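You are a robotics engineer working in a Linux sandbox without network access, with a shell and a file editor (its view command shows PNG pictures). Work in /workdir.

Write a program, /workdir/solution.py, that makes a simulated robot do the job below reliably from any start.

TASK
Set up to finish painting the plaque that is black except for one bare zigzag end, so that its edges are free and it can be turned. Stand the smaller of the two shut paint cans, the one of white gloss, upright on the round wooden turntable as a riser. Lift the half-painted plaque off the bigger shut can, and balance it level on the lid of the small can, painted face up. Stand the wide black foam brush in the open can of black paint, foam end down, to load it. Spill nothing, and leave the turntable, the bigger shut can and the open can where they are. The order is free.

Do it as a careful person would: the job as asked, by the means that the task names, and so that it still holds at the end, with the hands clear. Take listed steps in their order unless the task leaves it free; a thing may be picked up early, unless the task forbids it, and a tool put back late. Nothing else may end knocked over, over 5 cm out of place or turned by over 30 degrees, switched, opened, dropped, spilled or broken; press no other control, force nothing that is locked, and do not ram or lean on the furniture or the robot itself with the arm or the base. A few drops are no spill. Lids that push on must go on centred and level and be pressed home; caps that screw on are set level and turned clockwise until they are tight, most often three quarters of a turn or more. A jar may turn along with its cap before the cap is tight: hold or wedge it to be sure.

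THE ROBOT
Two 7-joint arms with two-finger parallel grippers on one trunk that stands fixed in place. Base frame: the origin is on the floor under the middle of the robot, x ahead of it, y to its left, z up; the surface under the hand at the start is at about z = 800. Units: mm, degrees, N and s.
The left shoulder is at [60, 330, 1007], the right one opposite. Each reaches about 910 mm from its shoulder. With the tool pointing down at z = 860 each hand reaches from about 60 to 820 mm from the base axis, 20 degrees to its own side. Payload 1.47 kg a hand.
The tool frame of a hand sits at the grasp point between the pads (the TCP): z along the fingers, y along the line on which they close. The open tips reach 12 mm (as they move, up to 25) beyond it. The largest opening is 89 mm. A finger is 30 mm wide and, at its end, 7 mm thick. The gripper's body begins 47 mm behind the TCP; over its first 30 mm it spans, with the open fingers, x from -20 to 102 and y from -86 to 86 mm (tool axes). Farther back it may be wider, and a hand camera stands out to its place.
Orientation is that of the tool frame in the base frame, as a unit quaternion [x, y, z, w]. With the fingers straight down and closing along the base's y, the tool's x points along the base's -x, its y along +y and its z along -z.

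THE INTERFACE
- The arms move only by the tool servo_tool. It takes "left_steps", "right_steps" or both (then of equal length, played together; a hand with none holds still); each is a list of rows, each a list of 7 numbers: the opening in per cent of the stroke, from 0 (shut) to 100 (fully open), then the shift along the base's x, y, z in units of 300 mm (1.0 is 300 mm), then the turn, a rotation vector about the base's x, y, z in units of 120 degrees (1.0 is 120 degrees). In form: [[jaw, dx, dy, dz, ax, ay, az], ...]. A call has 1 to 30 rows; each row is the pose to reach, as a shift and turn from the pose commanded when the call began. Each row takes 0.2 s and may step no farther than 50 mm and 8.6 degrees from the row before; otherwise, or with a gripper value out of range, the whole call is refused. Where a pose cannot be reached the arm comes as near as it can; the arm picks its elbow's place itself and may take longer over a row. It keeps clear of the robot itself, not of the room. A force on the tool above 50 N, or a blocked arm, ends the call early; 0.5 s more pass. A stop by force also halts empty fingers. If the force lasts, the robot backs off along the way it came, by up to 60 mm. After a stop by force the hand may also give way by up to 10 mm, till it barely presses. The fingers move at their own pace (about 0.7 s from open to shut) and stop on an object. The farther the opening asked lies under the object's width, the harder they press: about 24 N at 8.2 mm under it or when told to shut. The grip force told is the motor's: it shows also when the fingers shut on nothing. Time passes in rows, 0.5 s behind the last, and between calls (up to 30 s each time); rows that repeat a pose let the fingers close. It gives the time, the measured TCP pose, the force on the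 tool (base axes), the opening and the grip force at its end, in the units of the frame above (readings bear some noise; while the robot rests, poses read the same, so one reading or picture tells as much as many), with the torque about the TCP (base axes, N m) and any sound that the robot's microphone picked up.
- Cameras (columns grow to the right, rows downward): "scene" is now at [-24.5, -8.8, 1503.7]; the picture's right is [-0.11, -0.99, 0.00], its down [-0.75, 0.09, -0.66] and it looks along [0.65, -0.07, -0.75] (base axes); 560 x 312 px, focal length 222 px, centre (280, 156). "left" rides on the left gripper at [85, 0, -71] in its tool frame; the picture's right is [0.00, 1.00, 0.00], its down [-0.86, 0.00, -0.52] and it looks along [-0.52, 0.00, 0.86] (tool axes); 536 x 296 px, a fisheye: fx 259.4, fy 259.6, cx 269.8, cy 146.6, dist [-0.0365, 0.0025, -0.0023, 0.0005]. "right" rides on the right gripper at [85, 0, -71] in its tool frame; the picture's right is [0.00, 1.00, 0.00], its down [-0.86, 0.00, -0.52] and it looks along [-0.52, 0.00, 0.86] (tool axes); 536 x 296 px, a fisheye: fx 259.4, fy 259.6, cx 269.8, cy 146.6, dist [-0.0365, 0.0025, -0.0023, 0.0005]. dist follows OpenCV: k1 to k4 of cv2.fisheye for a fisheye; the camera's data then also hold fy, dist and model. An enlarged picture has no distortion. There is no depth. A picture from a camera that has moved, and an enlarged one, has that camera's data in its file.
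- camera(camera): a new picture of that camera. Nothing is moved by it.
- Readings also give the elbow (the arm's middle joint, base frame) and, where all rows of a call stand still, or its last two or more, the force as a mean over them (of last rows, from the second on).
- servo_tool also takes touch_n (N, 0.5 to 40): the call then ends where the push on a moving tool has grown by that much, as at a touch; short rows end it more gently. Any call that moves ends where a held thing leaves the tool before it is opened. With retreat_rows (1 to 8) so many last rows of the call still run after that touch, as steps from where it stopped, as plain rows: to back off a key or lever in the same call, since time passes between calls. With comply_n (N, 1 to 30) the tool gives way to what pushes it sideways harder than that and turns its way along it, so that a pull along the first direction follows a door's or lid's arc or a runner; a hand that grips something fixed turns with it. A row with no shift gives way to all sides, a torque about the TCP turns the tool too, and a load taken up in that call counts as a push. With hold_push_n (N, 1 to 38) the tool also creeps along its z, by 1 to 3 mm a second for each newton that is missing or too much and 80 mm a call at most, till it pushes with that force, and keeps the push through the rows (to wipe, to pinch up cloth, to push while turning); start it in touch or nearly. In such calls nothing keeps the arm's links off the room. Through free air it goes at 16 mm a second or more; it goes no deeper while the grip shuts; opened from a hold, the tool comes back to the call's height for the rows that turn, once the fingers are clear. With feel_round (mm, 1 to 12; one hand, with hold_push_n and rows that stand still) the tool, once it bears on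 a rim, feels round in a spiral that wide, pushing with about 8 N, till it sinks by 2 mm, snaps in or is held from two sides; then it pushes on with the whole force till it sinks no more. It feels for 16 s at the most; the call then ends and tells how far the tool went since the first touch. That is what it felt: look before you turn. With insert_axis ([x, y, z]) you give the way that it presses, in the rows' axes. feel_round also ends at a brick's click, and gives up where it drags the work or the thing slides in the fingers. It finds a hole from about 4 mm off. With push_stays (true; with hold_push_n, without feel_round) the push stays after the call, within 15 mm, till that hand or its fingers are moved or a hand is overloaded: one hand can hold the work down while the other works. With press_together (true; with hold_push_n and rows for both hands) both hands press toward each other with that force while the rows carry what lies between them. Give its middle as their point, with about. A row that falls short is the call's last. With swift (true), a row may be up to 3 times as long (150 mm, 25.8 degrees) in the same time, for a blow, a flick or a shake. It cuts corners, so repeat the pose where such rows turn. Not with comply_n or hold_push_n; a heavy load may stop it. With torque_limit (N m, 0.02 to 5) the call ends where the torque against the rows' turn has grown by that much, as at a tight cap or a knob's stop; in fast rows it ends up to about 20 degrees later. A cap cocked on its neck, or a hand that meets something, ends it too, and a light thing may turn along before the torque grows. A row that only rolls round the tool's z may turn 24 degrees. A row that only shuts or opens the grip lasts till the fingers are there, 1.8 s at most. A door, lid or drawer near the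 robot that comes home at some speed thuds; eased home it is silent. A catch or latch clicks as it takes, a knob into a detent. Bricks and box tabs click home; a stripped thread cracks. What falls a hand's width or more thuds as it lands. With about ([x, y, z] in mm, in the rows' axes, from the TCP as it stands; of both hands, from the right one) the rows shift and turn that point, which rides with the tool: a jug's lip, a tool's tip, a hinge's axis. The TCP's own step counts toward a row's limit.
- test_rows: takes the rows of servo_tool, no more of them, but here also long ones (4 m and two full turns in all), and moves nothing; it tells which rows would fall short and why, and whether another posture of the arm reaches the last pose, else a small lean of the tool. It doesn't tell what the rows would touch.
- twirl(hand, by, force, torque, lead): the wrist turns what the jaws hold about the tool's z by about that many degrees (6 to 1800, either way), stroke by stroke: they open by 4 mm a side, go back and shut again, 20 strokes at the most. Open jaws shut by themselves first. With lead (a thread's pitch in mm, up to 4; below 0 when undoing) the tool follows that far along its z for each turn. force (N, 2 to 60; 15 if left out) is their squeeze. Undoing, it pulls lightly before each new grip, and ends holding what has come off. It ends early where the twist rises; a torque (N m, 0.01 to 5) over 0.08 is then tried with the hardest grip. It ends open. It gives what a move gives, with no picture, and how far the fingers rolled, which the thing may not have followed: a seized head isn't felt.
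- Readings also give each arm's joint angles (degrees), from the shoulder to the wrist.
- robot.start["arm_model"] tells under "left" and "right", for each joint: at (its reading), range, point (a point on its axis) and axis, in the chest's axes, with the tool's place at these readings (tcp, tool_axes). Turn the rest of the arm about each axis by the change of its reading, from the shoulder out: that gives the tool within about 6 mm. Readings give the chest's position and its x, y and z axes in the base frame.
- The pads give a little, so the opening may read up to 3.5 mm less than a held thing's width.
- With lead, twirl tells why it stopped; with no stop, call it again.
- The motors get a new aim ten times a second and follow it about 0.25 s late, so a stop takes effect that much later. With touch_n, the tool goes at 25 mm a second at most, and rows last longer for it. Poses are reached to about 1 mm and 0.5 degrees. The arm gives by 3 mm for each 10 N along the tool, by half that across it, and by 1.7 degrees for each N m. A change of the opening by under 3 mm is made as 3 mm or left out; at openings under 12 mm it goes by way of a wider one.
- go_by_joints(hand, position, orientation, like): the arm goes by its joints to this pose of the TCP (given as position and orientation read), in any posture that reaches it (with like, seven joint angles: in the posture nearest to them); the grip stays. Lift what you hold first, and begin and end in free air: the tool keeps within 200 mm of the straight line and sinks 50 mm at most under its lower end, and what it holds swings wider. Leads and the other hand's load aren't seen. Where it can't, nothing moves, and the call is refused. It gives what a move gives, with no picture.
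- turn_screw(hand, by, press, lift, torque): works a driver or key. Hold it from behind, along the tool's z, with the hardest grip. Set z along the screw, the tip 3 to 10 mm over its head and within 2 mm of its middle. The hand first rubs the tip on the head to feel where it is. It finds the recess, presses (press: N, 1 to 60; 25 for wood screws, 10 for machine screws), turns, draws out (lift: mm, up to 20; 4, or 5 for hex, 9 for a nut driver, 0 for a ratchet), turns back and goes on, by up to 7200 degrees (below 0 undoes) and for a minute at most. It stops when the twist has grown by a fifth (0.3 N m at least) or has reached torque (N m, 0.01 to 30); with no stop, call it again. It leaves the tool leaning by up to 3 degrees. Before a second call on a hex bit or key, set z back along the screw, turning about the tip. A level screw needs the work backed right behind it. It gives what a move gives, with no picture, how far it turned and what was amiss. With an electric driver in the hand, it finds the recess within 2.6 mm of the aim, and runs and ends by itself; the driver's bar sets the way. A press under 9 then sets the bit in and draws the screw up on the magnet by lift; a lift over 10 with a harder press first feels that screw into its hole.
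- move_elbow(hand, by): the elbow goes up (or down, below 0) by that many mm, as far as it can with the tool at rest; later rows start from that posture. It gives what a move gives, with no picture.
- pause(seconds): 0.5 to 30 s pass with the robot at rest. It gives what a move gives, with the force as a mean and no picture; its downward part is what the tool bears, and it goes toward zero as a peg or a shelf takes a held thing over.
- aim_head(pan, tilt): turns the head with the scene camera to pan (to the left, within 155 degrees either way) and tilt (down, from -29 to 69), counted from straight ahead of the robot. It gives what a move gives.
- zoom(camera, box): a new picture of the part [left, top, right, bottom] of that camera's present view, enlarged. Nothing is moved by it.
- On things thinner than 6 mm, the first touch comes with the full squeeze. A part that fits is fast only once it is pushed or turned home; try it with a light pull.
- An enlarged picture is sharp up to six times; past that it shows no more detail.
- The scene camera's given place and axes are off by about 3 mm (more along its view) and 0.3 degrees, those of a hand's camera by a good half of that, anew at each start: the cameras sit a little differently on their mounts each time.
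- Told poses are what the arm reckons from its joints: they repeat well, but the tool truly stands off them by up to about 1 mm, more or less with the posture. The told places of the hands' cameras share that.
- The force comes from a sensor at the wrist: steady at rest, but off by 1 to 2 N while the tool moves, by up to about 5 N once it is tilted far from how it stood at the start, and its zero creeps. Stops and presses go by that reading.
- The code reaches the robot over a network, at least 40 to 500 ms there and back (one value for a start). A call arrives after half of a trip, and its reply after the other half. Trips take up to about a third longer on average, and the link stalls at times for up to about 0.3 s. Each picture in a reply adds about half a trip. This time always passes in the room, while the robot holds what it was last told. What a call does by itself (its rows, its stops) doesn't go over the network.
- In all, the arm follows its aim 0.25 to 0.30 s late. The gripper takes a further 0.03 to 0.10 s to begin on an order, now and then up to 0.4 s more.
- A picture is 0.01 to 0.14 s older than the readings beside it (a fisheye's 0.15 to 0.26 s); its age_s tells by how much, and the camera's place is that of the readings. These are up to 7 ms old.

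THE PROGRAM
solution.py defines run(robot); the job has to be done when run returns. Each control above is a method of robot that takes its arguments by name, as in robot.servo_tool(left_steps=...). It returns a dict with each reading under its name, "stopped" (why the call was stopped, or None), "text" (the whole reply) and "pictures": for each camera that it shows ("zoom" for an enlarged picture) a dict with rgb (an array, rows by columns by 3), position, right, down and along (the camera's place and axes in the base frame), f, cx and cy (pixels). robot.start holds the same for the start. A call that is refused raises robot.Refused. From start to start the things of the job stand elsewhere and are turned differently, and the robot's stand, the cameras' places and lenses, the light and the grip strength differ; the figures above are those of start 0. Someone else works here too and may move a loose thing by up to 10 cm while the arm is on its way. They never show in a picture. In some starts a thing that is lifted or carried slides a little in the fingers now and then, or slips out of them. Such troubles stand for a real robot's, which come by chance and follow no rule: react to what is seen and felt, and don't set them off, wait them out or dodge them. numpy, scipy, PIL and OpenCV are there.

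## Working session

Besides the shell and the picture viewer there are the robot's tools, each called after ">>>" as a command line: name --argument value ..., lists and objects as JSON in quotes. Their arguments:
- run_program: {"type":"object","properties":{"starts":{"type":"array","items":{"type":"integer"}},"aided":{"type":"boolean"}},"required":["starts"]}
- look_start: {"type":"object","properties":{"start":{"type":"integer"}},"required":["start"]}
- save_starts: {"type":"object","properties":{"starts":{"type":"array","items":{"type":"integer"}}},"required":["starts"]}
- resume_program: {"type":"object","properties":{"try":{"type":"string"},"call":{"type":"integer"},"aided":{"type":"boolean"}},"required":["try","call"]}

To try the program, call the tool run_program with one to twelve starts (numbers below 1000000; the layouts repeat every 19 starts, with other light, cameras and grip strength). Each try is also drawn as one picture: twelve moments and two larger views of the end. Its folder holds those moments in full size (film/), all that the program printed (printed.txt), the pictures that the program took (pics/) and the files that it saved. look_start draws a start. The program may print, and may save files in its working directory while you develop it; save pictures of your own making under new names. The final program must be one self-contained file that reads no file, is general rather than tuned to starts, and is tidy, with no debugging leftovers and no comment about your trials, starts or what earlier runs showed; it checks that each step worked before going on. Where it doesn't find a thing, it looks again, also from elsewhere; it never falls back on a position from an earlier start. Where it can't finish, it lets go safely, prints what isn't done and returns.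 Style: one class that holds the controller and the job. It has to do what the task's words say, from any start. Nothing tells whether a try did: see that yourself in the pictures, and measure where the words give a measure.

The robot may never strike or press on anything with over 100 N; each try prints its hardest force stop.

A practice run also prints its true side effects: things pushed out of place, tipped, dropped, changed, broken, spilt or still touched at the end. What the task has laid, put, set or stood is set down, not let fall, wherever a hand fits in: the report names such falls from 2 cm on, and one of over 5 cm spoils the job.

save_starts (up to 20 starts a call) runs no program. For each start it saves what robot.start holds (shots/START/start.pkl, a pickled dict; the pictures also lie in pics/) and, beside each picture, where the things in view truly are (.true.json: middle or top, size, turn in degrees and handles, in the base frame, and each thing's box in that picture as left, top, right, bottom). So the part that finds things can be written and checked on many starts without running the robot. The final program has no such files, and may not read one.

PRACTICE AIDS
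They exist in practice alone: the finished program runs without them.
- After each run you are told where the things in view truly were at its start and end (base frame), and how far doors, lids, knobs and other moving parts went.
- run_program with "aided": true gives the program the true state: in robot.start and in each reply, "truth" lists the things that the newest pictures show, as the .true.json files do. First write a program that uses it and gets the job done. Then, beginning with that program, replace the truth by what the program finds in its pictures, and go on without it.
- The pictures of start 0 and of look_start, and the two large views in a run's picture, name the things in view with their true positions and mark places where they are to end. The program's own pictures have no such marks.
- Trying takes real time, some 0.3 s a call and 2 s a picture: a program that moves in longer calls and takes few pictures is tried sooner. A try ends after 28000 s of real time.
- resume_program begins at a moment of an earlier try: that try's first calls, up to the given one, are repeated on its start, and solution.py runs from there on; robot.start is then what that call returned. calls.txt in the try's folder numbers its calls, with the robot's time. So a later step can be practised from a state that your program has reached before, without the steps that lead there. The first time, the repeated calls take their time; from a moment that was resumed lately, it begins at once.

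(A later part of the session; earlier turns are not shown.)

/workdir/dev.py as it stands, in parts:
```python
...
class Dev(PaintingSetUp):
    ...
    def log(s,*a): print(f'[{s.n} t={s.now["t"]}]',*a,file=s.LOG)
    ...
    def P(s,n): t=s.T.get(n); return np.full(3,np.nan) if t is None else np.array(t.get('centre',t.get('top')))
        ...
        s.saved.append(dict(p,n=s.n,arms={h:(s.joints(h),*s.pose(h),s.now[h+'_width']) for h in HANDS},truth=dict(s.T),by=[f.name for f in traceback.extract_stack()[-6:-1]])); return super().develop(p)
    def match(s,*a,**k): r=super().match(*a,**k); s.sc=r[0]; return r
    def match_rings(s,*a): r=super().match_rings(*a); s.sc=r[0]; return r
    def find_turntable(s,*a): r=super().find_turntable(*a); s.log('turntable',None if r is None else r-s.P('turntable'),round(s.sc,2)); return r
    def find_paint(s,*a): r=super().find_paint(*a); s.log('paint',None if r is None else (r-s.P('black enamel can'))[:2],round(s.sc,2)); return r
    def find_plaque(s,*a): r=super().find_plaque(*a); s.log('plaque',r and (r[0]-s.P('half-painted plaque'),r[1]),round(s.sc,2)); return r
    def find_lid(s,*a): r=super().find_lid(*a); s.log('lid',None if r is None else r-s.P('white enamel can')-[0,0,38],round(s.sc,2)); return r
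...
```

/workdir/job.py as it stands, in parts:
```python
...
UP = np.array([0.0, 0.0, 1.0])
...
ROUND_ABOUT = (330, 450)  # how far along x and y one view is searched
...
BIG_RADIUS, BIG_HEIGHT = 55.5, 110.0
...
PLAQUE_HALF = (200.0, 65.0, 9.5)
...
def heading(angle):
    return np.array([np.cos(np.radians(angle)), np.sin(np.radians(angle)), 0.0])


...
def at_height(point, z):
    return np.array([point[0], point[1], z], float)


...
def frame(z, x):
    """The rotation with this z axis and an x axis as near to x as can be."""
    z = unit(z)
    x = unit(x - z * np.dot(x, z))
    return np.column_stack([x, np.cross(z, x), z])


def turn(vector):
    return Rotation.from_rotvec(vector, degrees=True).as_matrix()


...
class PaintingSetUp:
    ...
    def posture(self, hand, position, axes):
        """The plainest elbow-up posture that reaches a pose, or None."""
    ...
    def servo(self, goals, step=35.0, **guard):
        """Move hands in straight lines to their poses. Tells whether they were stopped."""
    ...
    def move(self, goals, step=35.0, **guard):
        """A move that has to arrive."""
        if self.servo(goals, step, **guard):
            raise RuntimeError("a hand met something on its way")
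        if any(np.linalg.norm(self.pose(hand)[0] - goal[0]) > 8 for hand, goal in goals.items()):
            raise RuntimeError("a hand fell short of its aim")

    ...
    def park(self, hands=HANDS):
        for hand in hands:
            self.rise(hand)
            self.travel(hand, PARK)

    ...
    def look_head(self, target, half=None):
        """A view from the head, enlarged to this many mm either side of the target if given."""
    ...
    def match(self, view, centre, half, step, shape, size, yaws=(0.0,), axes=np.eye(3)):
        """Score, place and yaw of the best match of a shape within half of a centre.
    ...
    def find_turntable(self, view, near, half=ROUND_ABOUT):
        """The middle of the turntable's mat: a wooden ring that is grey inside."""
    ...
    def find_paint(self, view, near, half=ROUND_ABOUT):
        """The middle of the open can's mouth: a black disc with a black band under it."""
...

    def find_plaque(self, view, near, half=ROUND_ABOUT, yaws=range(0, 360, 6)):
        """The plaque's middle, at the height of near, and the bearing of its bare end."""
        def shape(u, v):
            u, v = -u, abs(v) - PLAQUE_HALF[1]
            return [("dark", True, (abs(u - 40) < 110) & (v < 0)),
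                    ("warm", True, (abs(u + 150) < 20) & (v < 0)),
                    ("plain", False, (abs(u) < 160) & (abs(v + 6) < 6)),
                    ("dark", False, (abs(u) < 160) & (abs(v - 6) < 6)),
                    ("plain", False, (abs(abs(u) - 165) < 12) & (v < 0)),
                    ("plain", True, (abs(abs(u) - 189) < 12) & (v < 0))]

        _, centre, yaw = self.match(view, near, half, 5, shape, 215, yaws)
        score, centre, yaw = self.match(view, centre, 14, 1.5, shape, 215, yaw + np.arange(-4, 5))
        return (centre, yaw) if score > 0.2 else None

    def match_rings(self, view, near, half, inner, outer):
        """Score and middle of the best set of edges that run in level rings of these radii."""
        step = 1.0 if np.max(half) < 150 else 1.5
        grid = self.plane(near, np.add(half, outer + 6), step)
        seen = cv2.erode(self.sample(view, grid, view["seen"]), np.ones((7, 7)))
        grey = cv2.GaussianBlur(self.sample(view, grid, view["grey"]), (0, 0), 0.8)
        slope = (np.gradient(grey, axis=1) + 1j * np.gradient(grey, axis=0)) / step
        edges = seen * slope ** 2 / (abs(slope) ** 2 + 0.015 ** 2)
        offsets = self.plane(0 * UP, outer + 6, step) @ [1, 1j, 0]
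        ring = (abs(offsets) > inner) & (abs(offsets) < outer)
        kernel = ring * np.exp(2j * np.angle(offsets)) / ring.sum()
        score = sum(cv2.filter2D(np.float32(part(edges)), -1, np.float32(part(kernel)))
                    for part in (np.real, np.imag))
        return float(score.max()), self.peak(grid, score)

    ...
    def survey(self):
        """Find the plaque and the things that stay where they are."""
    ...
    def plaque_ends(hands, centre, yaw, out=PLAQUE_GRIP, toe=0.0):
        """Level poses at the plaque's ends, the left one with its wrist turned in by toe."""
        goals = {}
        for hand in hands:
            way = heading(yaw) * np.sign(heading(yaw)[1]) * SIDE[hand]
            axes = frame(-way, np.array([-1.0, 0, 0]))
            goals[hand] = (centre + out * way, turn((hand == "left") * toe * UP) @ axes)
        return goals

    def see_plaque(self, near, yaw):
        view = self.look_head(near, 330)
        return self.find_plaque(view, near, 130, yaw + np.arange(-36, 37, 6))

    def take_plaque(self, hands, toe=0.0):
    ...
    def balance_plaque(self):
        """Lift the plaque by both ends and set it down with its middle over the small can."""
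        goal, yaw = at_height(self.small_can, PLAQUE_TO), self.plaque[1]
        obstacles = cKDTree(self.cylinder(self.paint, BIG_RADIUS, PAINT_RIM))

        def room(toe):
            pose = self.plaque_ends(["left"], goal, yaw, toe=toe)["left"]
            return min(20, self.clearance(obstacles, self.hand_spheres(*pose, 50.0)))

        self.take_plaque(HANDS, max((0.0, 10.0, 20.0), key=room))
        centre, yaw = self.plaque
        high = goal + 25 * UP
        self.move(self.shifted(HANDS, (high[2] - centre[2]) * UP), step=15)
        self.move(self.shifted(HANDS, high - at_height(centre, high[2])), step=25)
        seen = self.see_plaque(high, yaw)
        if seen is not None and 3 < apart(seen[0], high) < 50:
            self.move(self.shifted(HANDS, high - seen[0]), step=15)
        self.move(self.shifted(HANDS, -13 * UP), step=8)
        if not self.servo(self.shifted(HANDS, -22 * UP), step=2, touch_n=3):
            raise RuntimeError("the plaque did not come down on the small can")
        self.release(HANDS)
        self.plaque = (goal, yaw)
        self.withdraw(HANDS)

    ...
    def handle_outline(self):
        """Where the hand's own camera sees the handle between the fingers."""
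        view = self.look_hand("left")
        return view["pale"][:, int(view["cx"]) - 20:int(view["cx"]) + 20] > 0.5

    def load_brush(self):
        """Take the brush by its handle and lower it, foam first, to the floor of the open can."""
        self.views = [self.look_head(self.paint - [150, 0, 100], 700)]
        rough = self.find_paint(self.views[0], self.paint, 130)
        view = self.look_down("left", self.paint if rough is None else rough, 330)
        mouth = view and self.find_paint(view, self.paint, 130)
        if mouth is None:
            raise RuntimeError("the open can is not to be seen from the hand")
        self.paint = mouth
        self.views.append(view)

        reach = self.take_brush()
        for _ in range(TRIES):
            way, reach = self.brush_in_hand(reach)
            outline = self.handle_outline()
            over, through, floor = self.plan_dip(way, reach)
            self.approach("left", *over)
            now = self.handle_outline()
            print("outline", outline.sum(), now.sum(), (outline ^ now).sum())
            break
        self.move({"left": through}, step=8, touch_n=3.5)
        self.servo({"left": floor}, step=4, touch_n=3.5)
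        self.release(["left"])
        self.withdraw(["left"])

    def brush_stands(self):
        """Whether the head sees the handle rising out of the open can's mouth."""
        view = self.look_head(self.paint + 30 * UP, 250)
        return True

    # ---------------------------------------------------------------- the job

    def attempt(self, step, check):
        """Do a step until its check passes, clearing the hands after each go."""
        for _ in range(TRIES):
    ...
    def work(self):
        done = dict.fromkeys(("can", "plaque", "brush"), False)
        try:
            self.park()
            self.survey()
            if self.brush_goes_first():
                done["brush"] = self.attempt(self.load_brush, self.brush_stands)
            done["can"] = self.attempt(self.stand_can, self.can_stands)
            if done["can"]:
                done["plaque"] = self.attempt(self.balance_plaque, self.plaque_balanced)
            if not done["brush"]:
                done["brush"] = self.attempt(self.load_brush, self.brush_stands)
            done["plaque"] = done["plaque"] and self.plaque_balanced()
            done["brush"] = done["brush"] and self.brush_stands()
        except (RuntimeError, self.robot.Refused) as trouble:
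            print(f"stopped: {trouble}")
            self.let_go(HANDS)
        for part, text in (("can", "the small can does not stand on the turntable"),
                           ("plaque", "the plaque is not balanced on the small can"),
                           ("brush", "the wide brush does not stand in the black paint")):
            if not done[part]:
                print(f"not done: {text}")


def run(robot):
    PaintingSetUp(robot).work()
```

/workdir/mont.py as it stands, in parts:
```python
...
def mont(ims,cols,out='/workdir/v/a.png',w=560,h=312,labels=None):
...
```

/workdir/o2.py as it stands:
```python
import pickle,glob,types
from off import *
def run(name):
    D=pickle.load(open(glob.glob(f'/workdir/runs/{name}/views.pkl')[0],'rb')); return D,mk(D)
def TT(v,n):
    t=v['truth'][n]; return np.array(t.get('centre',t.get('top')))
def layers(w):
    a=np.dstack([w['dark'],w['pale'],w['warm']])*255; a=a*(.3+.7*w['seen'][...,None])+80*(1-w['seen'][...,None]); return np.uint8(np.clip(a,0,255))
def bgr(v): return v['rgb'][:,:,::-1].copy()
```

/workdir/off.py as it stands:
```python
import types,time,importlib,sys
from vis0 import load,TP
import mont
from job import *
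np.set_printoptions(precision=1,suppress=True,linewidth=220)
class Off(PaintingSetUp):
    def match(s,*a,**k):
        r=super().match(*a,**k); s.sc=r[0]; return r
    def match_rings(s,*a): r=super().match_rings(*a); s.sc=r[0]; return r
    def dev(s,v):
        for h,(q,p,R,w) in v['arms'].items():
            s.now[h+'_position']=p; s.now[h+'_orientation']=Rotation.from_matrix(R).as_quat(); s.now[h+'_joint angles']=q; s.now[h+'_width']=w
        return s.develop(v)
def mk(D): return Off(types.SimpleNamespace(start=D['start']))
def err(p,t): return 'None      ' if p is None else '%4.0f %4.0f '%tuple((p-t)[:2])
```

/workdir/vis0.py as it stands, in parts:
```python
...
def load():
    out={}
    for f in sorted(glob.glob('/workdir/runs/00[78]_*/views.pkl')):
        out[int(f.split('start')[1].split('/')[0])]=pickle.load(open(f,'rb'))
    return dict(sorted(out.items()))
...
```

View /workdir/v/a.png

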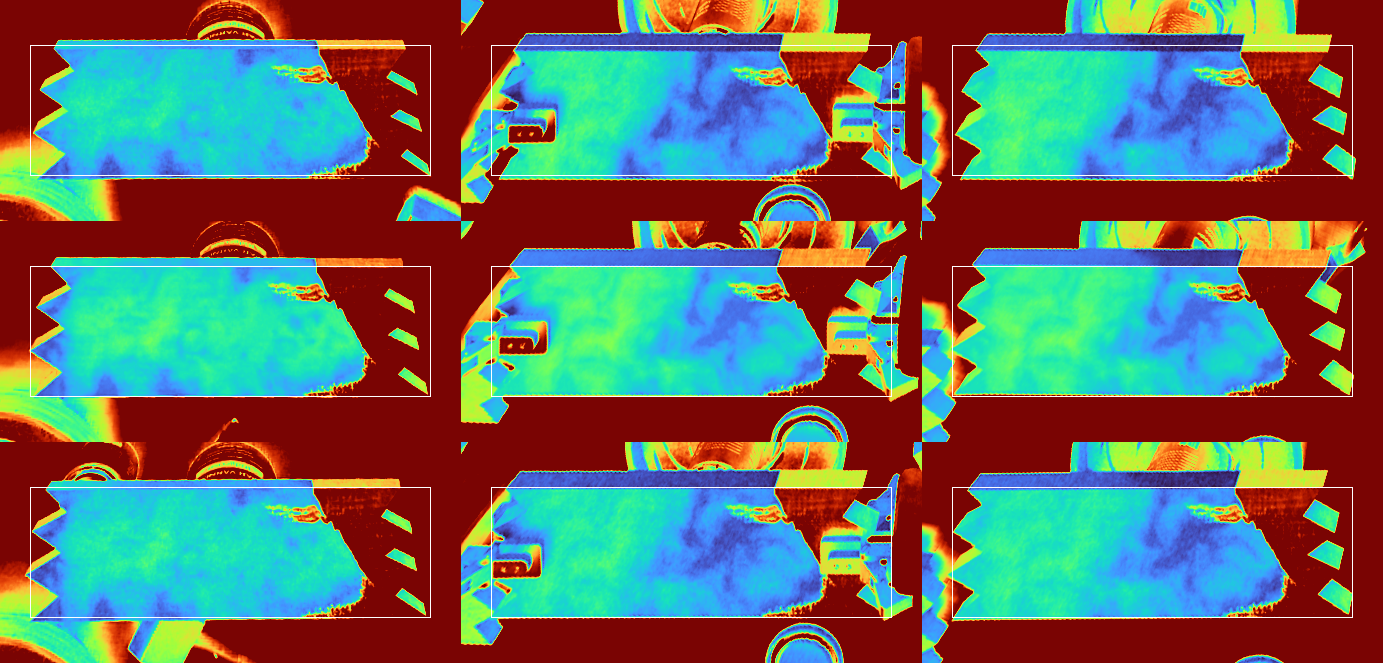

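```bash
cd /workdir && python3 - <<'E'
s=open('job.py').read()
old=s[s.index("    def find_plaque("):s.index("    def match_rings(")]
new='''    def find_plaque(self, view, near, half=ROUND_ABOUT, yaws=range(0, 360, 6), least=0.2):
        """The plaque's middle, at the height of near, and the bearing of its bare end."""
        def shape(u, v):
            u, v = -u, abs(v) - PLAQUE_HALF[1] - side_face
            return [("dark", True, (abs(u - 40) < 110) & (v < 0)),
                    ("warm", True, (abs(u + 150) < 20) & (v < 0)),
                    ("plain", False, (abs(u) < 160) & (abs(v + 6) < 6)),
                    ("dark", False, (abs(u) < 160) & (abs(v - 6) < 6)),
                    ("plain", False, (abs(abs(u) - 165) < 12) & (v < 0)),
                    ("plain", True, (abs(abs(u) - 189) < 12) & (v < 0))]

        side_face = PLAQUE_HALF[2] / 2
        _, centre, yaw = self.match(view, near, half, 5, shape, 215, yaws)
        eye = view["position"] - centre
        side_face = PLAQUE_HALF[2] * abs(eye @ heading(yaw + 90)) / eye[2]
        score, centre, yaw = self.match(view, centre, 20, 1.5, shape, 215, yaw + np.arange(-4, 5))
        return (centre, yaw) if score > least else None

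'''
s=s.replace(old,new)
open('job.py','w').write(s)
E
python3 - <<'E'
import sys; sys.path.insert(0,'/workdir')
from o2 import *
for s in (3,8,15):
    D,b=run(f'011_start{s}')
    for tag in ('take_plaque','balance_plaque','plaque_balanced'):
        v=[v for v in D['V'] if v['by'][-3]==tag][0]; w=b.dev(v); t=TT(v,'half-painted plaque')
        r=b.find_plaque(w,t+[10,10,0],130,90+np.arange(-36,37,6),0); print(s,tag,err(r[0],t),r[1],round(b.sc,2))
DD=load()
for s,D in DD.items():
    b=mk(D); t=TP(D,'half-painted plaque'); o=[]
    for k in ('Snc','Lpl'):
        w=b.dev(D['V'][k]); r=b.find_plaque(w,t+[10,10,0],130,90+np.arange(-36,37,6),0); o+=[err(r[0],t),r[1],round(b.sc,2)]
    print(s,*o)
E
grep -n "" runs/011_start15/calls.txt | sed -n 152,176p | cut -c1-220
```

```text
3 take_plaque    5    4  90.0 0.46
3 balance_plaque    6   -4  90.0 0.21
3 plaque_balanced    7   -1  90.0 0.36
8 take_plaque    2    1  90.0 0.47
8 balance_plaque    1   -4  90.0 0.21
8 plaque_balanced    1    2  90.0 0.33
15 take_plaque    3   -2  90.0 0.38
15 balance_plaque    2   -8  90.0 0.19
15 plaque_balanced    2   -6  91.0 0.33
0    2    3  90.0 0.43   -1   -2  90.0 0.32
1    4   -2  90.0 0.46    1   -2  91.0 0.32
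2    8   -0  90.0 0.47    1   -0  91.0 0.32
3    5    4  90.0 0.45    2   -1  91.0 0.33
4    4   -0  90.0 0.46    3   -0  91.0 0.35
5    6   -1  90.0 0.45   -1   -4  91.0 0.32
6    0    4  90.0 0.47    2   -1  91.0 0.33
7    0    4  90.0 0.46   -0    0  91.0 0.32
8    2    0  90.0 0.47    4   -1  91.0 0.34
9   -4    1  90.0 0.44    0    0  91.0 0.3
10    3    3  90.0 0.46    2   -1  91.0 0.33
11    1    2  90.0 0.41    0    0  90.0 0.32
12   -4    3  90.0 0.45    2   -2  90.0 0.33
13    2   -2  91.0 0.44   -0   -3  90.0 0.31
14    3   -4  90.0 0.48   -1   -2  91.0 0.29
16    1    5  90.0 0.44   -1   -0  91.0 0.33
17    1    0  90.0 0.42    2    1  91.0 0.29
18    1    3  90.0 0.49   -0   -1  91.0 0.33
34    4    1  90.0 0.39    2   -2  91.0 0.35
152:152 249.8 s go_by_joints
153:153 251.7 s go_by_joints
154:154 254.1 s go_by_joints
155:155 255.8 s servo_tool
156:156 258.2 s go_by_joints
157:157 260.4 s go_by_joints
158:158 262.0 s servo_tool
159:159 263.6 s servo_tool
160:160 265.4 s servo_tool
161:161 267.1 s servo_tool
162:162 268.3 s servo_tool
163:163 269.7 s servo_tool
164:164 272.1 s go_by_joints
165:165 273.8 s go_by_joints
166:166 276.2 s go_by_joints
167:167 277.2 s servo_tool
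168:168 278.6 s servo_tool
169:169 280.9 s go_by_joints
170:170 283.4 s go_by_joints
171:171 284.6 s aim_head
172:172 284.8 s zoom
173:173 288.1 s go_by_joints
174:174 289.7 s go_by_joints
175:175 291.5 s go_by_joints
176:176 293.9 s servo_tool
```

```bash
cd /workdir && python3 - <<'E'
from o2 import *
DD=load(); seen=set()
for s,D in DD.items():
    t=tuple(TP(D,'turntable').round())
    if t in seen: continue
    seen.add(t); b=mk(D)
    for hand in HANDS:
      for toe in (0,10,20):
        o=[]
        for out in (162,235,245):
            way=heading(90)*SIDE[hand]; axes=turn(SIDE[hand]*toe*UP)@frame(-way,np.array([-1.,0,0])); p=at_height(t,942)+[8,0,0]+out*way
            q=b.posture(hand,p,axes); o.append(None if q is None else q.round().astype(int).tolist())
        print(s,t,hand,toe,o)
print(b.arm['right']['range'].T)
E
```

```text
0 (np.float64(634.0), np.float64(-239.0), np.float64(857.0)) left 0 [[12, 46, 7, 87, 98, 75, 135], [5, 43, 6, 92, 94, 81, 134], [4, 43, 6, 92, 93, 81, 134]]
0 (np.float64(634.0), np.float64(-239.0), np.float64(857.0)) left 10 [[16, 74, -3, 53, -73, -72, -39], [8, 69, 0, 63, -78, -77, -43], [7, 69, 0, 64, -79, -78, -44]]
0 (np.float64(634.0), np.float64(-239.0), np.float64(857.0)) left 20 [[15, 62, 3, 79, -61, -67, -58], [7, 60, 4, 85, -68, -71, -59], [5, 59, 4, 85, -69, -72, -59]]
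0 (np.float64(634.0), np.float64(-239.0), np.float64(857.0)) right 0 [[-33, 60, 2, 63, 70, 115, 143], [-38, 76, 3, 35, 72, 123, 155], [-42, 85, 24, 21, 56, 122, 163]]
0 (np.float64(634.0), np.float64(-239.0), np.float64(857.0)) right 10 [[-34, 50, 3, 80, 74, 106, 138], [-40, 60, 3, 63, 72, 112, 144], [-40, 62, 3, 60, 72, 113, 145]]
0 (np.float64(634.0), np.float64(-239.0), np.float64(857.0)) right 20 [[-35, 42, 3, 93, 79, 97, 134], [-41, 50, 3, 80, 76, 103, 138], [-42, 51, 3, 78, 75, 104, 139]]
1 (np.float64(584.0), np.float64(-289.0), np.float64(857.0)) left 0 [[21, 80, -5, 41, -75, -75, -31], [13, 71, -1, 60, -81, -80, -41], [12, 70, 0, 61, -82, -81, -42]]
1 (np.float64(584.0), np.float64(-289.0), np.float64(857.0)) left 10 [[20, 65, 2, 74, -67, -69, -53], [11, 60, 4, 83, -73, -74, -57], [10, 60, 4, 84, -74, -74, -57]]
1 (np.float64(584.0), np.float64(-289.0), np.float64(857.0)) left 20 [[21, 57, 4, 91, -52, -67, -68], [12, 54, 5, 99, -59, -71, -69], [11, 53, 6, 100, -60, -72, -69]]
1 (np.float64(584.0), np.float64(-289.0), np.float64(857.0)) right 0 [[-39, 57, 2, 68, 65, 120, 139], [-44, 73, 2, 40, 68, 128, 150], [-45, 78, 3, 32, 69, 130, 154]]
1 (np.float64(584.0), np.float64(-289.0), np.float64(857.0)) right 10 [[-40, 48, 2, 83, 69, 111, 135], [-46, 59, 2, 65, 68, 118, 142], [-47, 61, 2, 61, 68, 119, 143]]
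1 (np.float64(584.0), np.float64(-289.0), np.float64(857.0)) right 20 [[-42, 41, 2, 96, 74, 103, 132], [-47, 49, 2, 81, 71, 108, 137], [-48, 51, 2, 79, 71, 109, 138]]
2 (np.float64(584.0), np.float64(-189.0), np.float64(857.0)) left 0 [[10, 69, 1, 63, -84, -82, -43], [1, 35, 5, 106, 92, 85, 129], [0, 35, 4, 106, 91, 86, 129]]
2 (np.float64(584.0), np.float64(-189.0), np.float64(857.0)) left 10 [[8, 59, 5, 85, -75, -75, -57], [-1, 58, 6, 89, -82, -79, -58], [-2, 58, 6, 89, -83, -80, -57]]
2 (np.float64(584.0), np.float64(-189.0), np.float64(857.0)) left 20 [[9, 53, 6, 101, -62, -73, -69], [-1, 52, 7, 104, -70, -76, -69], [-2, 51, 7, 104, -72, -76, -69]]
2 (np.float64(584.0), np.float64(-189.0), np.float64(857.0)) right 0 [[-30, 46, 2, 87, 68, 110, 133], [-36, 53, 1, 74, 66, 117, 137], [-37, 55, 1, 72, 66, 118, 138]]
2 (np.float64(584.0), np.float64(-189.0), np.float64(857.0)) right 10 [[-32, 39, 2, 100, 74, 102, 130], [-38, 45, 2, 88, 70, 108, 134], [-39, 46, 2, 86, 70, 109, 134]]
2 (np.float64(584.0), np.float64(-189.0), np.float64(857.0)) right 20 [[-33, 32, 3, 111, 81, 95, 127], [-39, 38, 2, 101, 76, 100, 130], [-40, 39, 2, 99, 75, 101, 131]]
3 (np.float64(584.0), np.float64(-239.0), np.float64(857.0)) left 0 [[16, 73, -2, 56, -79, -79, -39], [6, 36, 5, 105, 96, 81, 129], [5, 36, 5, 105, 95, 82, 129]]
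3 (np.float64(584.0), np.float64(-239.0), np.float64(857.0)) left 10 [[14, 61, 3, 81, -71, -72, -56], [5, 59, 5, 87, -77, -77, -57], [4, 58, 5, 87, -78, -77, -58]]
3 (np.float64(584.0), np.float64(-239.0), np.float64(857.0)) left 20 [[15, 55, 5, 97, -57, -70, -69], [6, 52, 6, 102, -64, -74, -69], [4, 52, 7, 103, -66, -74, -69]]
3 (np.float64(584.0), np.float64(-239.0), np.float64(857.0)) right 0 [[-35, 51, 1, 79, 66, 115, 136], [-40, 61, 2, 61, 65, 122, 141], [-41, 63, 2, 58, 66, 123, 143]]
3 (np.float64(584.0), np.float64(-239.0), np.float64(857.0)) right 10 [[-36, 43, 2, 92, 71, 106, 132], [-42, 51, 2, 78, 68, 113, 137], [-43, 52, 2, 76, 68, 114, 138]]
3 (np.float64(584.0), np.float64(-239.0), np.float64(857.0)) right 20 [[-37, 36, 2, 104, 77, 99, 129], [-44, 43, 2, 92, 73, 104, 133], [-44, 44, 2, 90, 73, 105, 134]]
7 (np.float64(634.0), np.float64(-289.0), np.float64(857.0)) left 0 [[17, 50, 7, 81, 100, 70, 137], [10, 45, 6, 89, 97, 76, 135], [9, 45, 6, 89, 96, 77, 135]]
7 (np.float64(634.0), np.float64(-289.0), np.float64(857.0)) left 10 [[20, 82, -6, 37, -70, -67, -31], [13, 72, -2, 57, -74, -73, -41], [12, 71, -1, 59, -75, -74, -42]]
7 (np.float64(634.0), np.float64(-289.0), np.float64(857.0)) left 20 [[20, 66, 1, 72, -58, -63, -56], [12, 61, 3, 81, -63, -68, -59], [11, 61, 3, 82, -64, -69, -59]]
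7 (np.float64(634.0), np.float64(-289.0), np.float64(857.0)) right 0 [[-37, 69, 3, 47, 70, 120, 149], None, None]
7 (np.float64(634.0), np.float64(-289.0), np.float64(857.0)) right 10 [[-38, 56, 3, 69, 72, 110, 142], [-43, 70, 3, 45, 72, 117, 151], [-44, 74, 3, 39, 73, 119, 154]]
7 (np.float64(634.0), np.float64(-289.0), np.float64(857.0)) right 20 [[-39, 47, 3, 85, 77, 101, 137], [-44, 57, 3, 68, 74, 107, 143], [-45, 59, 3, 66, 74, 108, 144]]
[[-175. -116. -175.   -3. -175.  -95. -175.]
 [ 175.  118.  175.  181.  175.  178.  175.]]
```

```bash
cd /workdir && python3 - <<'E'
s=open('job.py').read()
def rep(a,b):
    global s
    assert s.count(a)==1,(s.count(a),a)
    s=s.replace(a,b)
rep('''        """Level poses at the plaque's ends, the left one with its wrist turned in by toe."""''','''        """Level poses at the plaque's ends, with the left wrist turned in by toe."""''')
rep('''turn((hand == "left") * toe * UP) @ axes)''','''turn((toe if hand == "left" else -10) * UP) @ axes)''')
rep('''    def see_plaque(self, near, yaw):
        view = self.look_head(near, 330)
        return self.find_plaque(view, near, 130, yaw + np.arange(-36, 37, 6))
''','''    def see_plaque(self, near, yaw, least=0.2):
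        view = self.look_head(near, 330)
        return self.find_plaque(view, near, 130, yaw + np.arange(-36, 37, 6), least)
''')
rep("seen = self.see_plaque(high, yaw)\n        if seen is not None and 3 <","seen = self.see_plaque(high, yaw, least=0.12)\n        if seen is not None and 5 <")
rep('''        mouth = view and self.find_paint(view, self.paint, 130)
        if mouth is None:
''','''        score, mouth = self.match_rings(view, self.paint, 130, 42, BIG_RADIUS + 1.5) if view else (0, None)
        if score < 0.46:
''')
rep('''            self.survey()
''','''            self.survey()
            self.park()
''')
rep('''            print("outline", outline.sum(), now.sum(), (outline ^ now).sum())
            break
        self.move({"left": through}, step=8, touch_n=3.5)
        self.servo({"left": floor}, step=4, touch_n=3.5)
''','''            self.look_head(self.paint + 30 * UP, 250)
            break
        self.move({"left": through}, step=8, touch_n=3.5)
        self.servo({"left": floor}, step=4, touch_n=3.5)
        self.handle_outline()
        self.look_head(self.paint + 30 * UP, 250)
''')
open('job.py','w').write(s)
d=open('dev.py').read()
d=d.replace("def find_plaque(s,*a): r=super().find_plaque(*a);","def find_plaque(s,*a,**k): r=super().find_plaque(*a,**k);")
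d=d.replace("s.sc=r[0]; return r\n    def find_turntable(","s.sc=r[0]; a[3]>30 and s.log('mouth',(r[1]-s.P('black enamel can'))[:2],round(r[0],2)); return r\n    def find_turntable(")
open('dev.py','w').write(d)
E
cat solution.py
```

```text
import sys; sys.path.insert(0,"/workdir")
from dev import run
```

>>> run_program --starts '[3,8,11,14]' --aided true

```text
start 3: the program ran to its end; ended at 780 s after 482 calls; force stops 0; side effects: foam brush was dropped, not set down; picture: runs/012_start3/film.png
truly, at the start (base frame, mm): white enamel can middle [345.0, -597.0, 836.0], turned 24.0 degrees; turntable top [584.0, -239.0, 857.0], turned -90.0 degrees; half-painted plaque middle [330.0, 20.0, 921.0], turned -90.0 degrees; white enamel can lid middle [345.0, -597.0, 872.0], turned 24.0 degrees; wide foam brush middle [628.0, 225.0, 808.0], turned 154.0 degrees; black enamel can middle [844.0, 356.0, 854.0], turned 35.0 degrees; varnish can middle [330.0, 20.0, 854.0], turned -90.0 degrees; wide foam brush head middle [553.0, 261.0, 811.0]; turntable tray middle [584.0, -239.0, 851.0], turned to -0.0 degrees (shut 0.0, open 360.0); middle table drawer middle [411.0, -100.0, 701.0], slid to 0.0 (shut 0.0, open 320.0)
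truly, at the end (base frame, mm): white enamel can middle [584.0, -238.0, 893.0], turned 23.0 degrees; turntable top [584.0, -239.0, 857.0], turned -91.0 degrees; half-painted plaque middle [585.0, -234.0, 942.0], turned -90.0 degrees; wide foam brush middle [632.0, 83.0, 810.0], turned 142.0 degrees; black enamel can middle [844.0, 356.0, 854.0], turned 35.0 degrees; paint can key middle [350.0, 548.0, 803.0], turned -90.0 degrees; narrow foam brush middle [525.0, 529.0, 919.0], turned 90.0 degrees; spirits bottle middle [550.0, 730.0, 921.0], turned -50.0 degrees; brush pot middle [525.0, 565.0, 852.0], turned -90.0 degrees; sanding block middle [300.0, -900.0, 815.0], turned -90.0 degrees; bare plaque middle [535.0, -720.0, 809.0], turned -88.0 degrees
truly, parts that move: turntable tray turns from 0 (shut) to 360 (open) degrees: -0 at the start, -0.8 to -0 on the way, -0.7 at the end; middle table drawer slides from 0 (shut) to 320 (open) mm: 0 at the start, 0 to 0 on the way, 0 at the end; left table drawer slides from 0 (shut) to 320 (open) mm: 0 at the start, 0 to 0 on the way, 0 at the end; desk fan vanes turns from 0 (shut) to 180 (open) degrees: 0 at the start, 0 to 0 on the way, 0 at the end
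7.0] [ 609.  142. 1003.] 128.0 24
[108] servo_tool moved brush [608.0, 143.0, 1004.0] [639. 109. 810.] 134.0 4
load_brush: the arm has no room to dip the brush
[155] servo_tool moved brush [550.0, 153.0, 1088.0] [ 550.  153. 1209.] 125.0 76
[156] servo_tool moved brush [550.0, 153.0, 1209.0] [ 579.  142. 1210.] 130.0 48
[157] servo_tool moved brush [579.0, 142.0, 1210.0] [ 607.  128. 1006.] 132.0 23
[159] servo_tool heard: thud
[159] servo_tool moved brush [607.0, 128.0, 1006.0] [644. 102. 810.] 142.0 4
load_brush: the arm has no room to dip the brush
[206] servo_tool moved brush [549.0, 154.0, 1089.0] [ 549.  154. 1209.] 126.0 76
[207] servo_tool moved brush [549.0, 154.0, 1209.0] [ 581.  139. 1209.] 134.0 49
[208] servo_tool moved brush [581.0, 139.0, 1209.0] [ 607.  124. 1021.] 137.0 25
[210] servo_tool heard: thud
[210] servo_tool moved brush [607.0, 124.0, 1005.0] [641.  94. 810.] 142.0 4
load_brush: the arm has no room to dip the brush
[324] servo_tool moved brush [541.0, 153.0, 1088.0] [ 541.  153. 1207.] 125.0 76
[325] servo_tool moved brush [541.0, 153.0, 1207.0] [ 576.  135. 1208.] 134.0 48
[326] servo_tool moved brush [576.0, 135.0, 1208.0] [ 602.  120. 1030.] 137.0 26
[328] servo_tool moved brush [602.0, 120.0, 1022.0] [637.  82. 810.] 140.0 4
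load_brush: the arm has no room to dip the brush
[372] servo_tool moved brush [541.0, 153.0, 1089.0] [ 541.  153. 1209.] 125.0 76
[373] servo_tool moved brush [541.0, 153.0, 1209.0] [ 575.  131. 1209.] 132.0 48
[374] servo_tool moved brush [575.0, 131.0, 1209.0] [ 600.  112. 1025.] 135.0 25
[376] servo_tool heard: thud
[376] servo_tool moved brush [599.0, 111.0, 1016.0] [636.  81. 810.] 140.0 4
load_brush: the arm has no room to dip the brush
[421] servo_tool moved brush [541.0, 152.0, 1088.0] [ 541.  152. 1209.] 125.0 75
[422] servo_tool moved brush [541.0, 152.0, 1209.0] [ 573.  130. 1209.] 133.0 47
[423] servo_tool moved brush [573.0, 130.0, 1209.0] [ 599.  110. 1019.] 136.0 24
[425] servo_tool heard: thud
[425] servo_tool moved brush [600.0, 109.0, 1003.0] [631.  85. 810.] 142.0 4
load_brush: the arm has no room to dip the brush
[469] servo_tool moved brush [541.0, 152.0, 1089.0] [ 540.  152. 1209.] 125.0 76
[470] servo_tool moved brush [540.0, 152.0, 1209.0] [ 573.  131. 1209.] 134.0 47
[471] servo_tool moved brush [573.0, 131.0, 1209.0] [ 599.  111. 1005.] 138.0 22
[473] servo_tool moved brush [598.0, 111.0, 1005.0] [632.  83. 810.] 142.0 4
not done: the wide brush does not stand in the black paint

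start 8: the program ran to its end; ended at 769 s after 451 calls; force stops 0; side effects: none; picture: runs/012_start8/film.png
truly, at the start (base frame, mm): white enamel can middle [282.0, -308.0, 836.0], turned -162.0 degrees; turntable top [584.0, -289.0, 857.0], turned -90.0 degrees; half-painted plaque middle [330.0, -30.0, 921.0], turned -90.0 degrees; white enamel can lid middle [282.0, -308.0, 872.0], turned -162.0 degrees; wide foam brush middle [588.0, -86.0, 822.0], turned -41.0 degrees; black enamel can middle [665.0, 271.0, 854.0], turned -97.0 degrees; varnish can middle [330.0, -30.0, 854.0], turned -90.0 degrees; wide foam brush head middle [650.0, -140.0, 839.0]; turntable tray middle [584.0, -289.0, 851.0], turned to 0.0 degrees (shut 0.0, open 360.0); middle table drawer middle [410.0, -150.0, 701.0], slid to 0.0 (shut 0.0, open 320.0)
truly, at the end (base frame, mm): white enamel can middle [587.0, -285.0, 893.0], turned -159.0 degrees; turntable top [584.0, -289.0, 857.0], turned -90.0 degrees; half-painted plaque middle [588.0, -281.0, 942.0], turned -90.0 degrees; wide foam brush middle [588.0, -86.0, 822.0], turned -41.0 degrees; black enamel can middle [665.0, 271.0, 854.0], turned -97.0 degrees; spirits bottle middle [550.0, 680.0, 921.0], turned -50.0 degrees; narrow foam brush middle [525.0, 479.0, 919.0], turned 90.0 degrees; brush pot middle [525.0, 515.0, 852.0], turned -90.0 degrees; bare plaque middle [535.0, -770.0, 809.0], turned -88.0 degrees; sanding block middle [300.0, -950.0, 815.0], turned -90.0 degrees
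truly, parts that move: turntable tray turns from 0 (shut) to 360 (open) degrees: 0 at the start, -0.4 to 0 on the way, -0.4 at the end; middle table drawer slides from 0 (shut) to 320 (open) mm: 0 at the start, 0 to 0 on the way, 0 at the end; left table drawer slides from 0 (shut) to 320 (open) mm: 0 at the start, 0 to 0 on the way, 0 at the end; right table drawer slides from 0 (shut) to 320 (open) mm: 0 at the start, 0 to 0 on the way, 0 at the end
load_brush: there is no room for the hand round the brush
load_brush: there is no room for the hand round the brush
load_brush: there is no room for the hand round the brush
load_brush: there is no room for the hand round the brush
load_brush: the wide brush is not to be seen
load_brush: the wide brush is not to be seen
load_brush: the wide brush is not to be seen
load_brush: the wide brush is not to be seen
not done: the wide brush does not stand in the black paint

start 11: the program ran to its end; ended at 484 s after 317 calls; force stops 0; side effects: foam brush was dropped, not set down; picture: runs/012_start11/film.png
truly, at the start (base frame, mm): white enamel can middle [309.0, -586.0, 836.0], turned -109.0 degrees; turntable top [584.0, -289.0, 857.0], turned -90.0 degrees; half-painted plaque middle [330.0, -30.0, 921.0], turned -90.0 degrees; white enamel can lid middle [309.0, -586.0, 872.0], turned -109.0 degrees; wide foam brush middle [545.0, -51.0, 808.0], turned -122.0 degrees; black enamel can middle [917.0, 225.0, 854.0], turned -50.0 degrees; varnish can middle [330.0, -30.0, 854.0], turned -90.0 degrees; turntable tray middle [584.0, -289.0, 851.0], turned to -0.0 degrees (shut 0.0, open 360.0); wide foam brush head middle [501.0, -122.0, 811.0]
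truly, at the end (base frame, mm): white enamel can middle [585.0, -290.0, 893.0], turned -109.0 degrees; turntable top [584.0, -289.0, 857.0], turned -90.0 degrees; half-painted plaque middle [586.0, -291.0, 942.0], turned -90.0 degrees; wide foam brush middle [671.0, -49.0, 809.0], turned 127.0 degrees; black enamel can middle [917.0, 225.0, 854.0], turned -50.0 degrees; spirits bottle middle [550.0, 680.0, 921.0], turned -50.0 degrees; paint can key middle [350.0, 498.0, 803.0], turned -90.0 degrees; narrow foam brush middle [525.0, 479.0, 919.0], turned 90.0 degrees; brush pot middle [525.0, 515.0, 852.0], turned -90.0 degrees; bare plaque middle [535.0, -770.0, 809.0], turned -88.0 degrees; sanding block middle [300.0, -950.0, 815.0], turned -90.0 degrees
truly, parts that move: turntable tray turns from 0 (shut) to 360 (open) degrees: -0 at the start, -0.2 to -0 on the way, -0.1 at the end; left table drawer slides from 0 (shut) to 320 (open) mm: 0 at the start, 0 to 0 on the way, 0 at the end; middle table drawer slides from 0 (shut) to 320 (open) mm: 0 at the start, 0 to 0 on the way, 0 at the end; right table drawer slides from 0 (shut) to 320 (open) mm: 0 at the start, 0 to 0 on the way, 0 at the end
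load_brush: the arm has no room to dip the brush
[58] servo_tool moved brush [538.0, 111.0, 1068.0] [ 539.  112. 1189.] 125.0 68
[59] servo_tool moved brush [539.0, 112.0, 1189.0] [ 524.   46. 1198.] -172.0 43
[62] servo_tool heard: thud, thud
[62] servo_tool moved brush [522.0, 43.0, 1173.0] [675. -31. 808.] 148.0 2
load_brush: the arm has no room to dip the brush
[104] servo_tool moved brush [543.0, 107.0, 1086.0] [ 543.  106. 1205.] 125.0 70
[105] servo_tool moved brush [543.0, 106.0, 1205.0] [ 588.   60. 1205.] 136.0 52
[106] servo_tool moved brush [588.0, 60.0, 1205.0] [ 612.   34. 1076.] 140.0 39
[107] servo_tool moved brush [612.0, 34.0, 1076.0] [ 614.   30. 1054.] 140.0 37
[108] servo_tool heard: thud
[108] servo_tool moved brush [614.0, 30.0, 1054.0] [671. -49. 809.] 127.0 2
load_brush: a hand fell short of its aim
load_brush: a hand fell short of its aim
load_brush: there is no room for the hand round the brush
load_brush: there is no room for the hand round the brush
load_brush: there is no room for the hand round the brush
load_brush: there is no room for the hand round the brush
not done: the wide brush does not stand in the black paint

start 14: the program ran to its end; ended at 318 s after 172 calls; force stops 0; side effects: none; picture: runs/012_start14/film.png
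truly, at the start (base frame, mm): white enamel can middle [261.0, -455.0, 836.0], turned -11.0 degrees; turntable top [584.0, -289.0, 857.0], turned -90.0 degrees; half-painted plaque middle [330.0, -30.0, 921.0], turned -90.0 degrees; white enamel can lid middle [261.0, -455.0, 872.0], turned -11.0 degrees; wide foam brush middle [488.0, 83.0, 808.0], turned 145.0 degrees; black enamel can middle [823.0, 146.0, 854.0], turned -4.0 degrees; varnish can middle [330.0, -30.0, 854.0], turned -90.0 degrees; wide foam brush head middle [420.0, 131.0, 811.0]; sanding block middle [300.0, -950.0, 815.0], turned -90.0 degrees
truly, at the end (base frame, mm): white enamel can middle [583.0, -289.0, 893.0], turned -10.0 degrees; half-painted plaque middle [583.0, -286.0, 942.0], turned -90.0 degrees; wide foam brush middle [488.0, 83.0, 808.0], turned 145.0 degrees; black enamel can middle [823.0, 146.0, 854.0], turned -4.0 degrees; spirits bottle middle [550.0, 680.0, 921.0], turned -50.0 degrees; narrow foam brush middle [525.0, 479.0, 919.0], turned 90.0 degrees; brush pot middle [525.0, 515.0, 852.0], turned -90.0 degrees; bare plaque middle [535.0, -770.0, 809.0], turned -88.0 degrees; sanding block middle [300.0, -950.0, 815.0], turned -90.0 degrees
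truly, parts that move: left table drawer slides from 0 (shut) to 320 (open) mm: 0 at the start, 0 to 0 on the way, 0 at the end; turntable tray turns from 0 (shut) to 360 (open) degrees: -0 at the start, -0 to 0.3 on the way, 0.3 at the end; middle table drawer slides from 0 (shut) to 320 (open) mm: 0 at the start, 0 to 0 on the way, 0 at the end
load_brush: there is no room for the hand round the brush
load_brush: there is no room for the hand round the brush
load_brush: there is no room for the hand round the brush
load_brush: there is no room for the hand round the brush
not done: the wide brush does not stand in the black paint
```

```bash
cd /workdir && for s in 3 8 11 14; do echo "== $s"; grep -v "moved brush" runs/012_start$s/log.txt | awk '/== load_brush/{c++} c==1' | head -24 | cut -c1-200; done; python3 - <<'E'
from o2 import *
ims=[]
for s in (3,8,11,14):
    C=np.load(f'runs/012_start{s}/clutter.npy'); im=np.zeros((130,110),np.uint8)
    for x,y,z in C: i,j=int((1100-x)/10),int((850-y)/10); im[i,j]=max(im[i,j],int(z-800))
    D,b=run(f'012_start{s}'); im=cv2.applyColorMap(cv2.resize(im[:90],None,fx=4,fy=4,interpolation=0),cv2.COLORMAP_TURBO)
    for n,t in D['V'][-1]['truth'].items():
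        c=t.get('centre',t.get('top')); p=(int((850-c[1])*.4),int((1100-c[0])*.4)); cv2.circle(im,p,3,(255,255,255),-1); cv2.putText(im,n[:14],p,0,.35,(255,255,255))
    ims.append(im)
mont.mont(ims,4,w=440,h=360)
E
```

```text
== 3
[15 t=22.8] == load_brush
[17 t=24.1] paint [3. 4.] 0.7
[21 t=28.4] mouth [-2.  1.] 0.68
[25 t=34.6] brush along -4 across -4 z 0 yaw -1.0 slope 0.0 0.82
[29 t=42.3] brush along 0 across -0 z 0 yaw 0.0 slope 0.0 0.9
[32 t=46.0] brush along -0 across -1 z 0 yaw -0.5 slope 0.0 0.91
[32 t=46.0] measured along -0 across -1 z 0 yaw -0.5 slope 0.0
[32 t=46.0] clutter 24584
[32 t=46.0] grasp merit 0 reach 172 z [-19.   9. -98.]
[36 t=53.5] brush along 1 across -1 z 5 yaw -0.5 slope 12.0 0.7
[38 t=60.1] stopped servo_tool stopped in row 13 (left hand): the force on the tool changed by as muc [677. 201. 827.] [ 285. -653. 1135.]
[46 t=67.7] refused go_by_joints it found no way there; nothing moved
[53 t=77.6] brush along 2 across 0 z 7 yaw 0.1 slope -88.6 0.54
[53 t=77.6] in hand pitch 10.0 reach 172 centre est [-50.  -0.  26.] true [-49.  -0.  32.]
[59 t=92.7] servo_tool heard: thud
[69 t=104.8] paint [3. 4.] 0.69
[73 t=109.7] mouth [-1.  1.] 0.68
[77 t=114.4] brush along -0 across -5 z -1 yaw -1.5 slope 0.0 0.78
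[81 t=122.3] brush along 1 across -0 z -1 yaw 0.0 slope 0.0 0.89
[84 t=126.0] brush along 1 across -0 z -1 yaw -0.5 slope 0.0 0.87
[84 t=126.0] measured along 1 across -0 z -1 yaw -0.5 slope 0.0
[84 t=126.0] clutter 22389
[84 t=126.0] grasp merit 20 reach 162 z [   0.    0. -100.]
[88 t=133.2] brush along 1 across -1 z -1 yaw -0.5 slope 0.0 0.96
== 8
[24 t=36.1] == load_brush
[26 t=37.5] paint [ 5. -1.] 0.7
[30 t=42.1] mouth [-4.  0.] 0.73
[34 t=47.4] brush None 0.15
[34 t=47.4] measured None
[39 t=55.4] brush along -0 across -2 z -14 yaw 0.0 slope 0.0 0.84
[42 t=62.0] brush along -1 across 0 z -14 yaw 2.0 slope 0.0 0.86
[45 t=65.8] brush along -1 across -4 z -14 yaw -2.0 slope 0.0 0.91
[45 t=65.8] measured along -3 across -2 z -1 yaw -0.1 slope 10.8
[45 t=65.8] clutter 26539
[45 t=65.8] grasp merit -13 reach 182 z [ 14. -12. -98.]
[50 t=74.4] paint [ 5. -1.] 0.7
[54 t=79.6] mouth [-4. -2.] 0.74
[58 t=84.7] brush None 0.15
[58 t=84.7] measured None
[63 t=93.2] brush along -0 across -2 z -14 yaw 0.0 slope 0.0 0.84
[66 t=98.2] brush along -1 across 1 z -14 yaw 2.0 slope 0.0 0.86
[69 t=102.8] brush along -1 across -4 z -14 yaw -2.0 slope 0.0 0.91
[69 t=102.8] measured along -3 across -2 z -1 yaw -0.0 slope 10.7
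[69 t=102.8] clutter 25928
[69 t=102.8] grasp merit -8 reach 182 z [ 29. -25. -92.]
[74 t=111.0] paint [ 5. -1.] 0.69
[78 t=115.5] mouth [-3. -2.] 0.74
[82 t=121.4] brush None 0.15
== 11
[20 t=26.0] == load_brush
[22 t=27.3] paint [-2.  1.] 0.58
[26 t=33.0] mouth [-1. -2.] 0.63
[30 t=38.4] brush along -2 across -0 z 0 yaw 2.0 slope 0.0 0.76
[35 t=47.0] brush along 1 across 1 z -0 yaw 0.5 slope 0.0 0.9
[38 t=50.8] brush along 0 across -0 z 0 yaw 0.0 slope 0.0 0.88
[38 t=50.8] measured along 0 across -0 z 0 yaw 0.0 slope 0.0
[38 t=50.8] clutter 11877
[38 t=50.8] grasp merit 8 reach 182 z [ 11.  18. -98.]
[42 t=57.4] brush along -4 across 1 z -4 yaw 0.0 slope -12.0 0.76
[44 t=63.6] stopped servo_tool stopped in row 14 (left hand): the force on the tool changed by as muc [575.  -3. 827.] [ 286. -652. 1134.]
[56 t=78.8] brush along -1 across -1 z 3 yaw -0.1 slope -67.2 0.65
[56 t=78.8] in hand pitch -11.5 reach 182 centre est [-60.   0.   5.] true [-61.   1.  12.]
[62 t=90.7] servo_tool heard: thud, thud
[71 t=102.5] paint [-2.  1.] 0.59
[75 t=108.7] mouth [-1. -2.] 0.65
[79 t=114.0] brush along -2 across -2 z -0 yaw -1.0 slope 0.0 0.69
[83 t=121.9] brush along -1 across 3 z 0 yaw -0.5 slope 0.0 0.88
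[86 t=125.5] brush along -1 across 1 z 0 yaw -1.0 slope 0.0 0.87
[86 t=125.5] measured along -1 across 1 z 0 yaw -1.0 slope 0.0
[86 t=125.5] clutter 11801
[86 t=125.5] grasp merit 18 reach 182 z [   0.    0. -100.]
[89 t=132.5] brush along -4 across 1 z -4 yaw -1.0 slope -12.0 0.83
[91 t=138.4] stopped servo_tool stopped in row 13 (left hand): the force on the tool changed by as muc [707. -53. 827.] [ 286. -652. 1134.]
== 14
[86 t=159.2] == load_brush
[88 t=162.2] paint [ 4. -5.] 0.69
[92 t=169.2] mouth [0. 1.] 0.71
[96 t=176.0] brush along -4 across 2 z -0 yaw -2.0 slope 0.0 0.33
[100 t=185.4] brush along -1 across 0 z 0 yaw 0.0 slope 0.0 0.89
[103 t=190.3] brush along -1 across -1 z 0 yaw -0.5 slope 0.0 0.89
[103 t=190.3] measured along -1 across -1 z 0 yaw -0.5 slope 0.0
[103 t=190.3] clutter 21800
[103 t=190.3] grasp merit -19 reach 172 z [   0.    0. -100.]
[109 t=201.3] paint [ 4. -6.] 0.7
[113 t=208.6] mouth [-0.  0.] 0.7
[117 t=215.3] brush along -4 across 2 z -0 yaw -2.0 slope 0.0 0.33
[121 t=224.1] brush along -1 across 0 z 0 yaw 0.0 slope 0.0 0.89
[124 t=229.1] brush along -1 across -1 z 0 yaw -0.5 slope 0.0 0.88
[124 t=229.1] measured along -1 across -1 z 0 yaw -0.5 slope 0.0
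[124 t=229.1] clutter 21799
[124 t=229.1] grasp merit -21 reach 172 z [   0.    0. -100.]
[130 t=241.0] paint [ 4. -5.] 0.69
[134 t=247.6] mouth [0. 0.] 0.7
[138 t=255.2] brush along -4 across 2 z -0 yaw -2.0 slope 0.0 0.33
[142 t=263.5] brush along -1 across 1 z 0 yaw 0.0 slope 0.0 0.9
[145 t=268.4] brush along -1 across -0 z 0 yaw -0.5 slope 0.0 0.89
[145 t=268.4] measured along -1 across -0 z 0 yaw -0.5 slope 0.0
[145 t=268.4] clutter 21773
```

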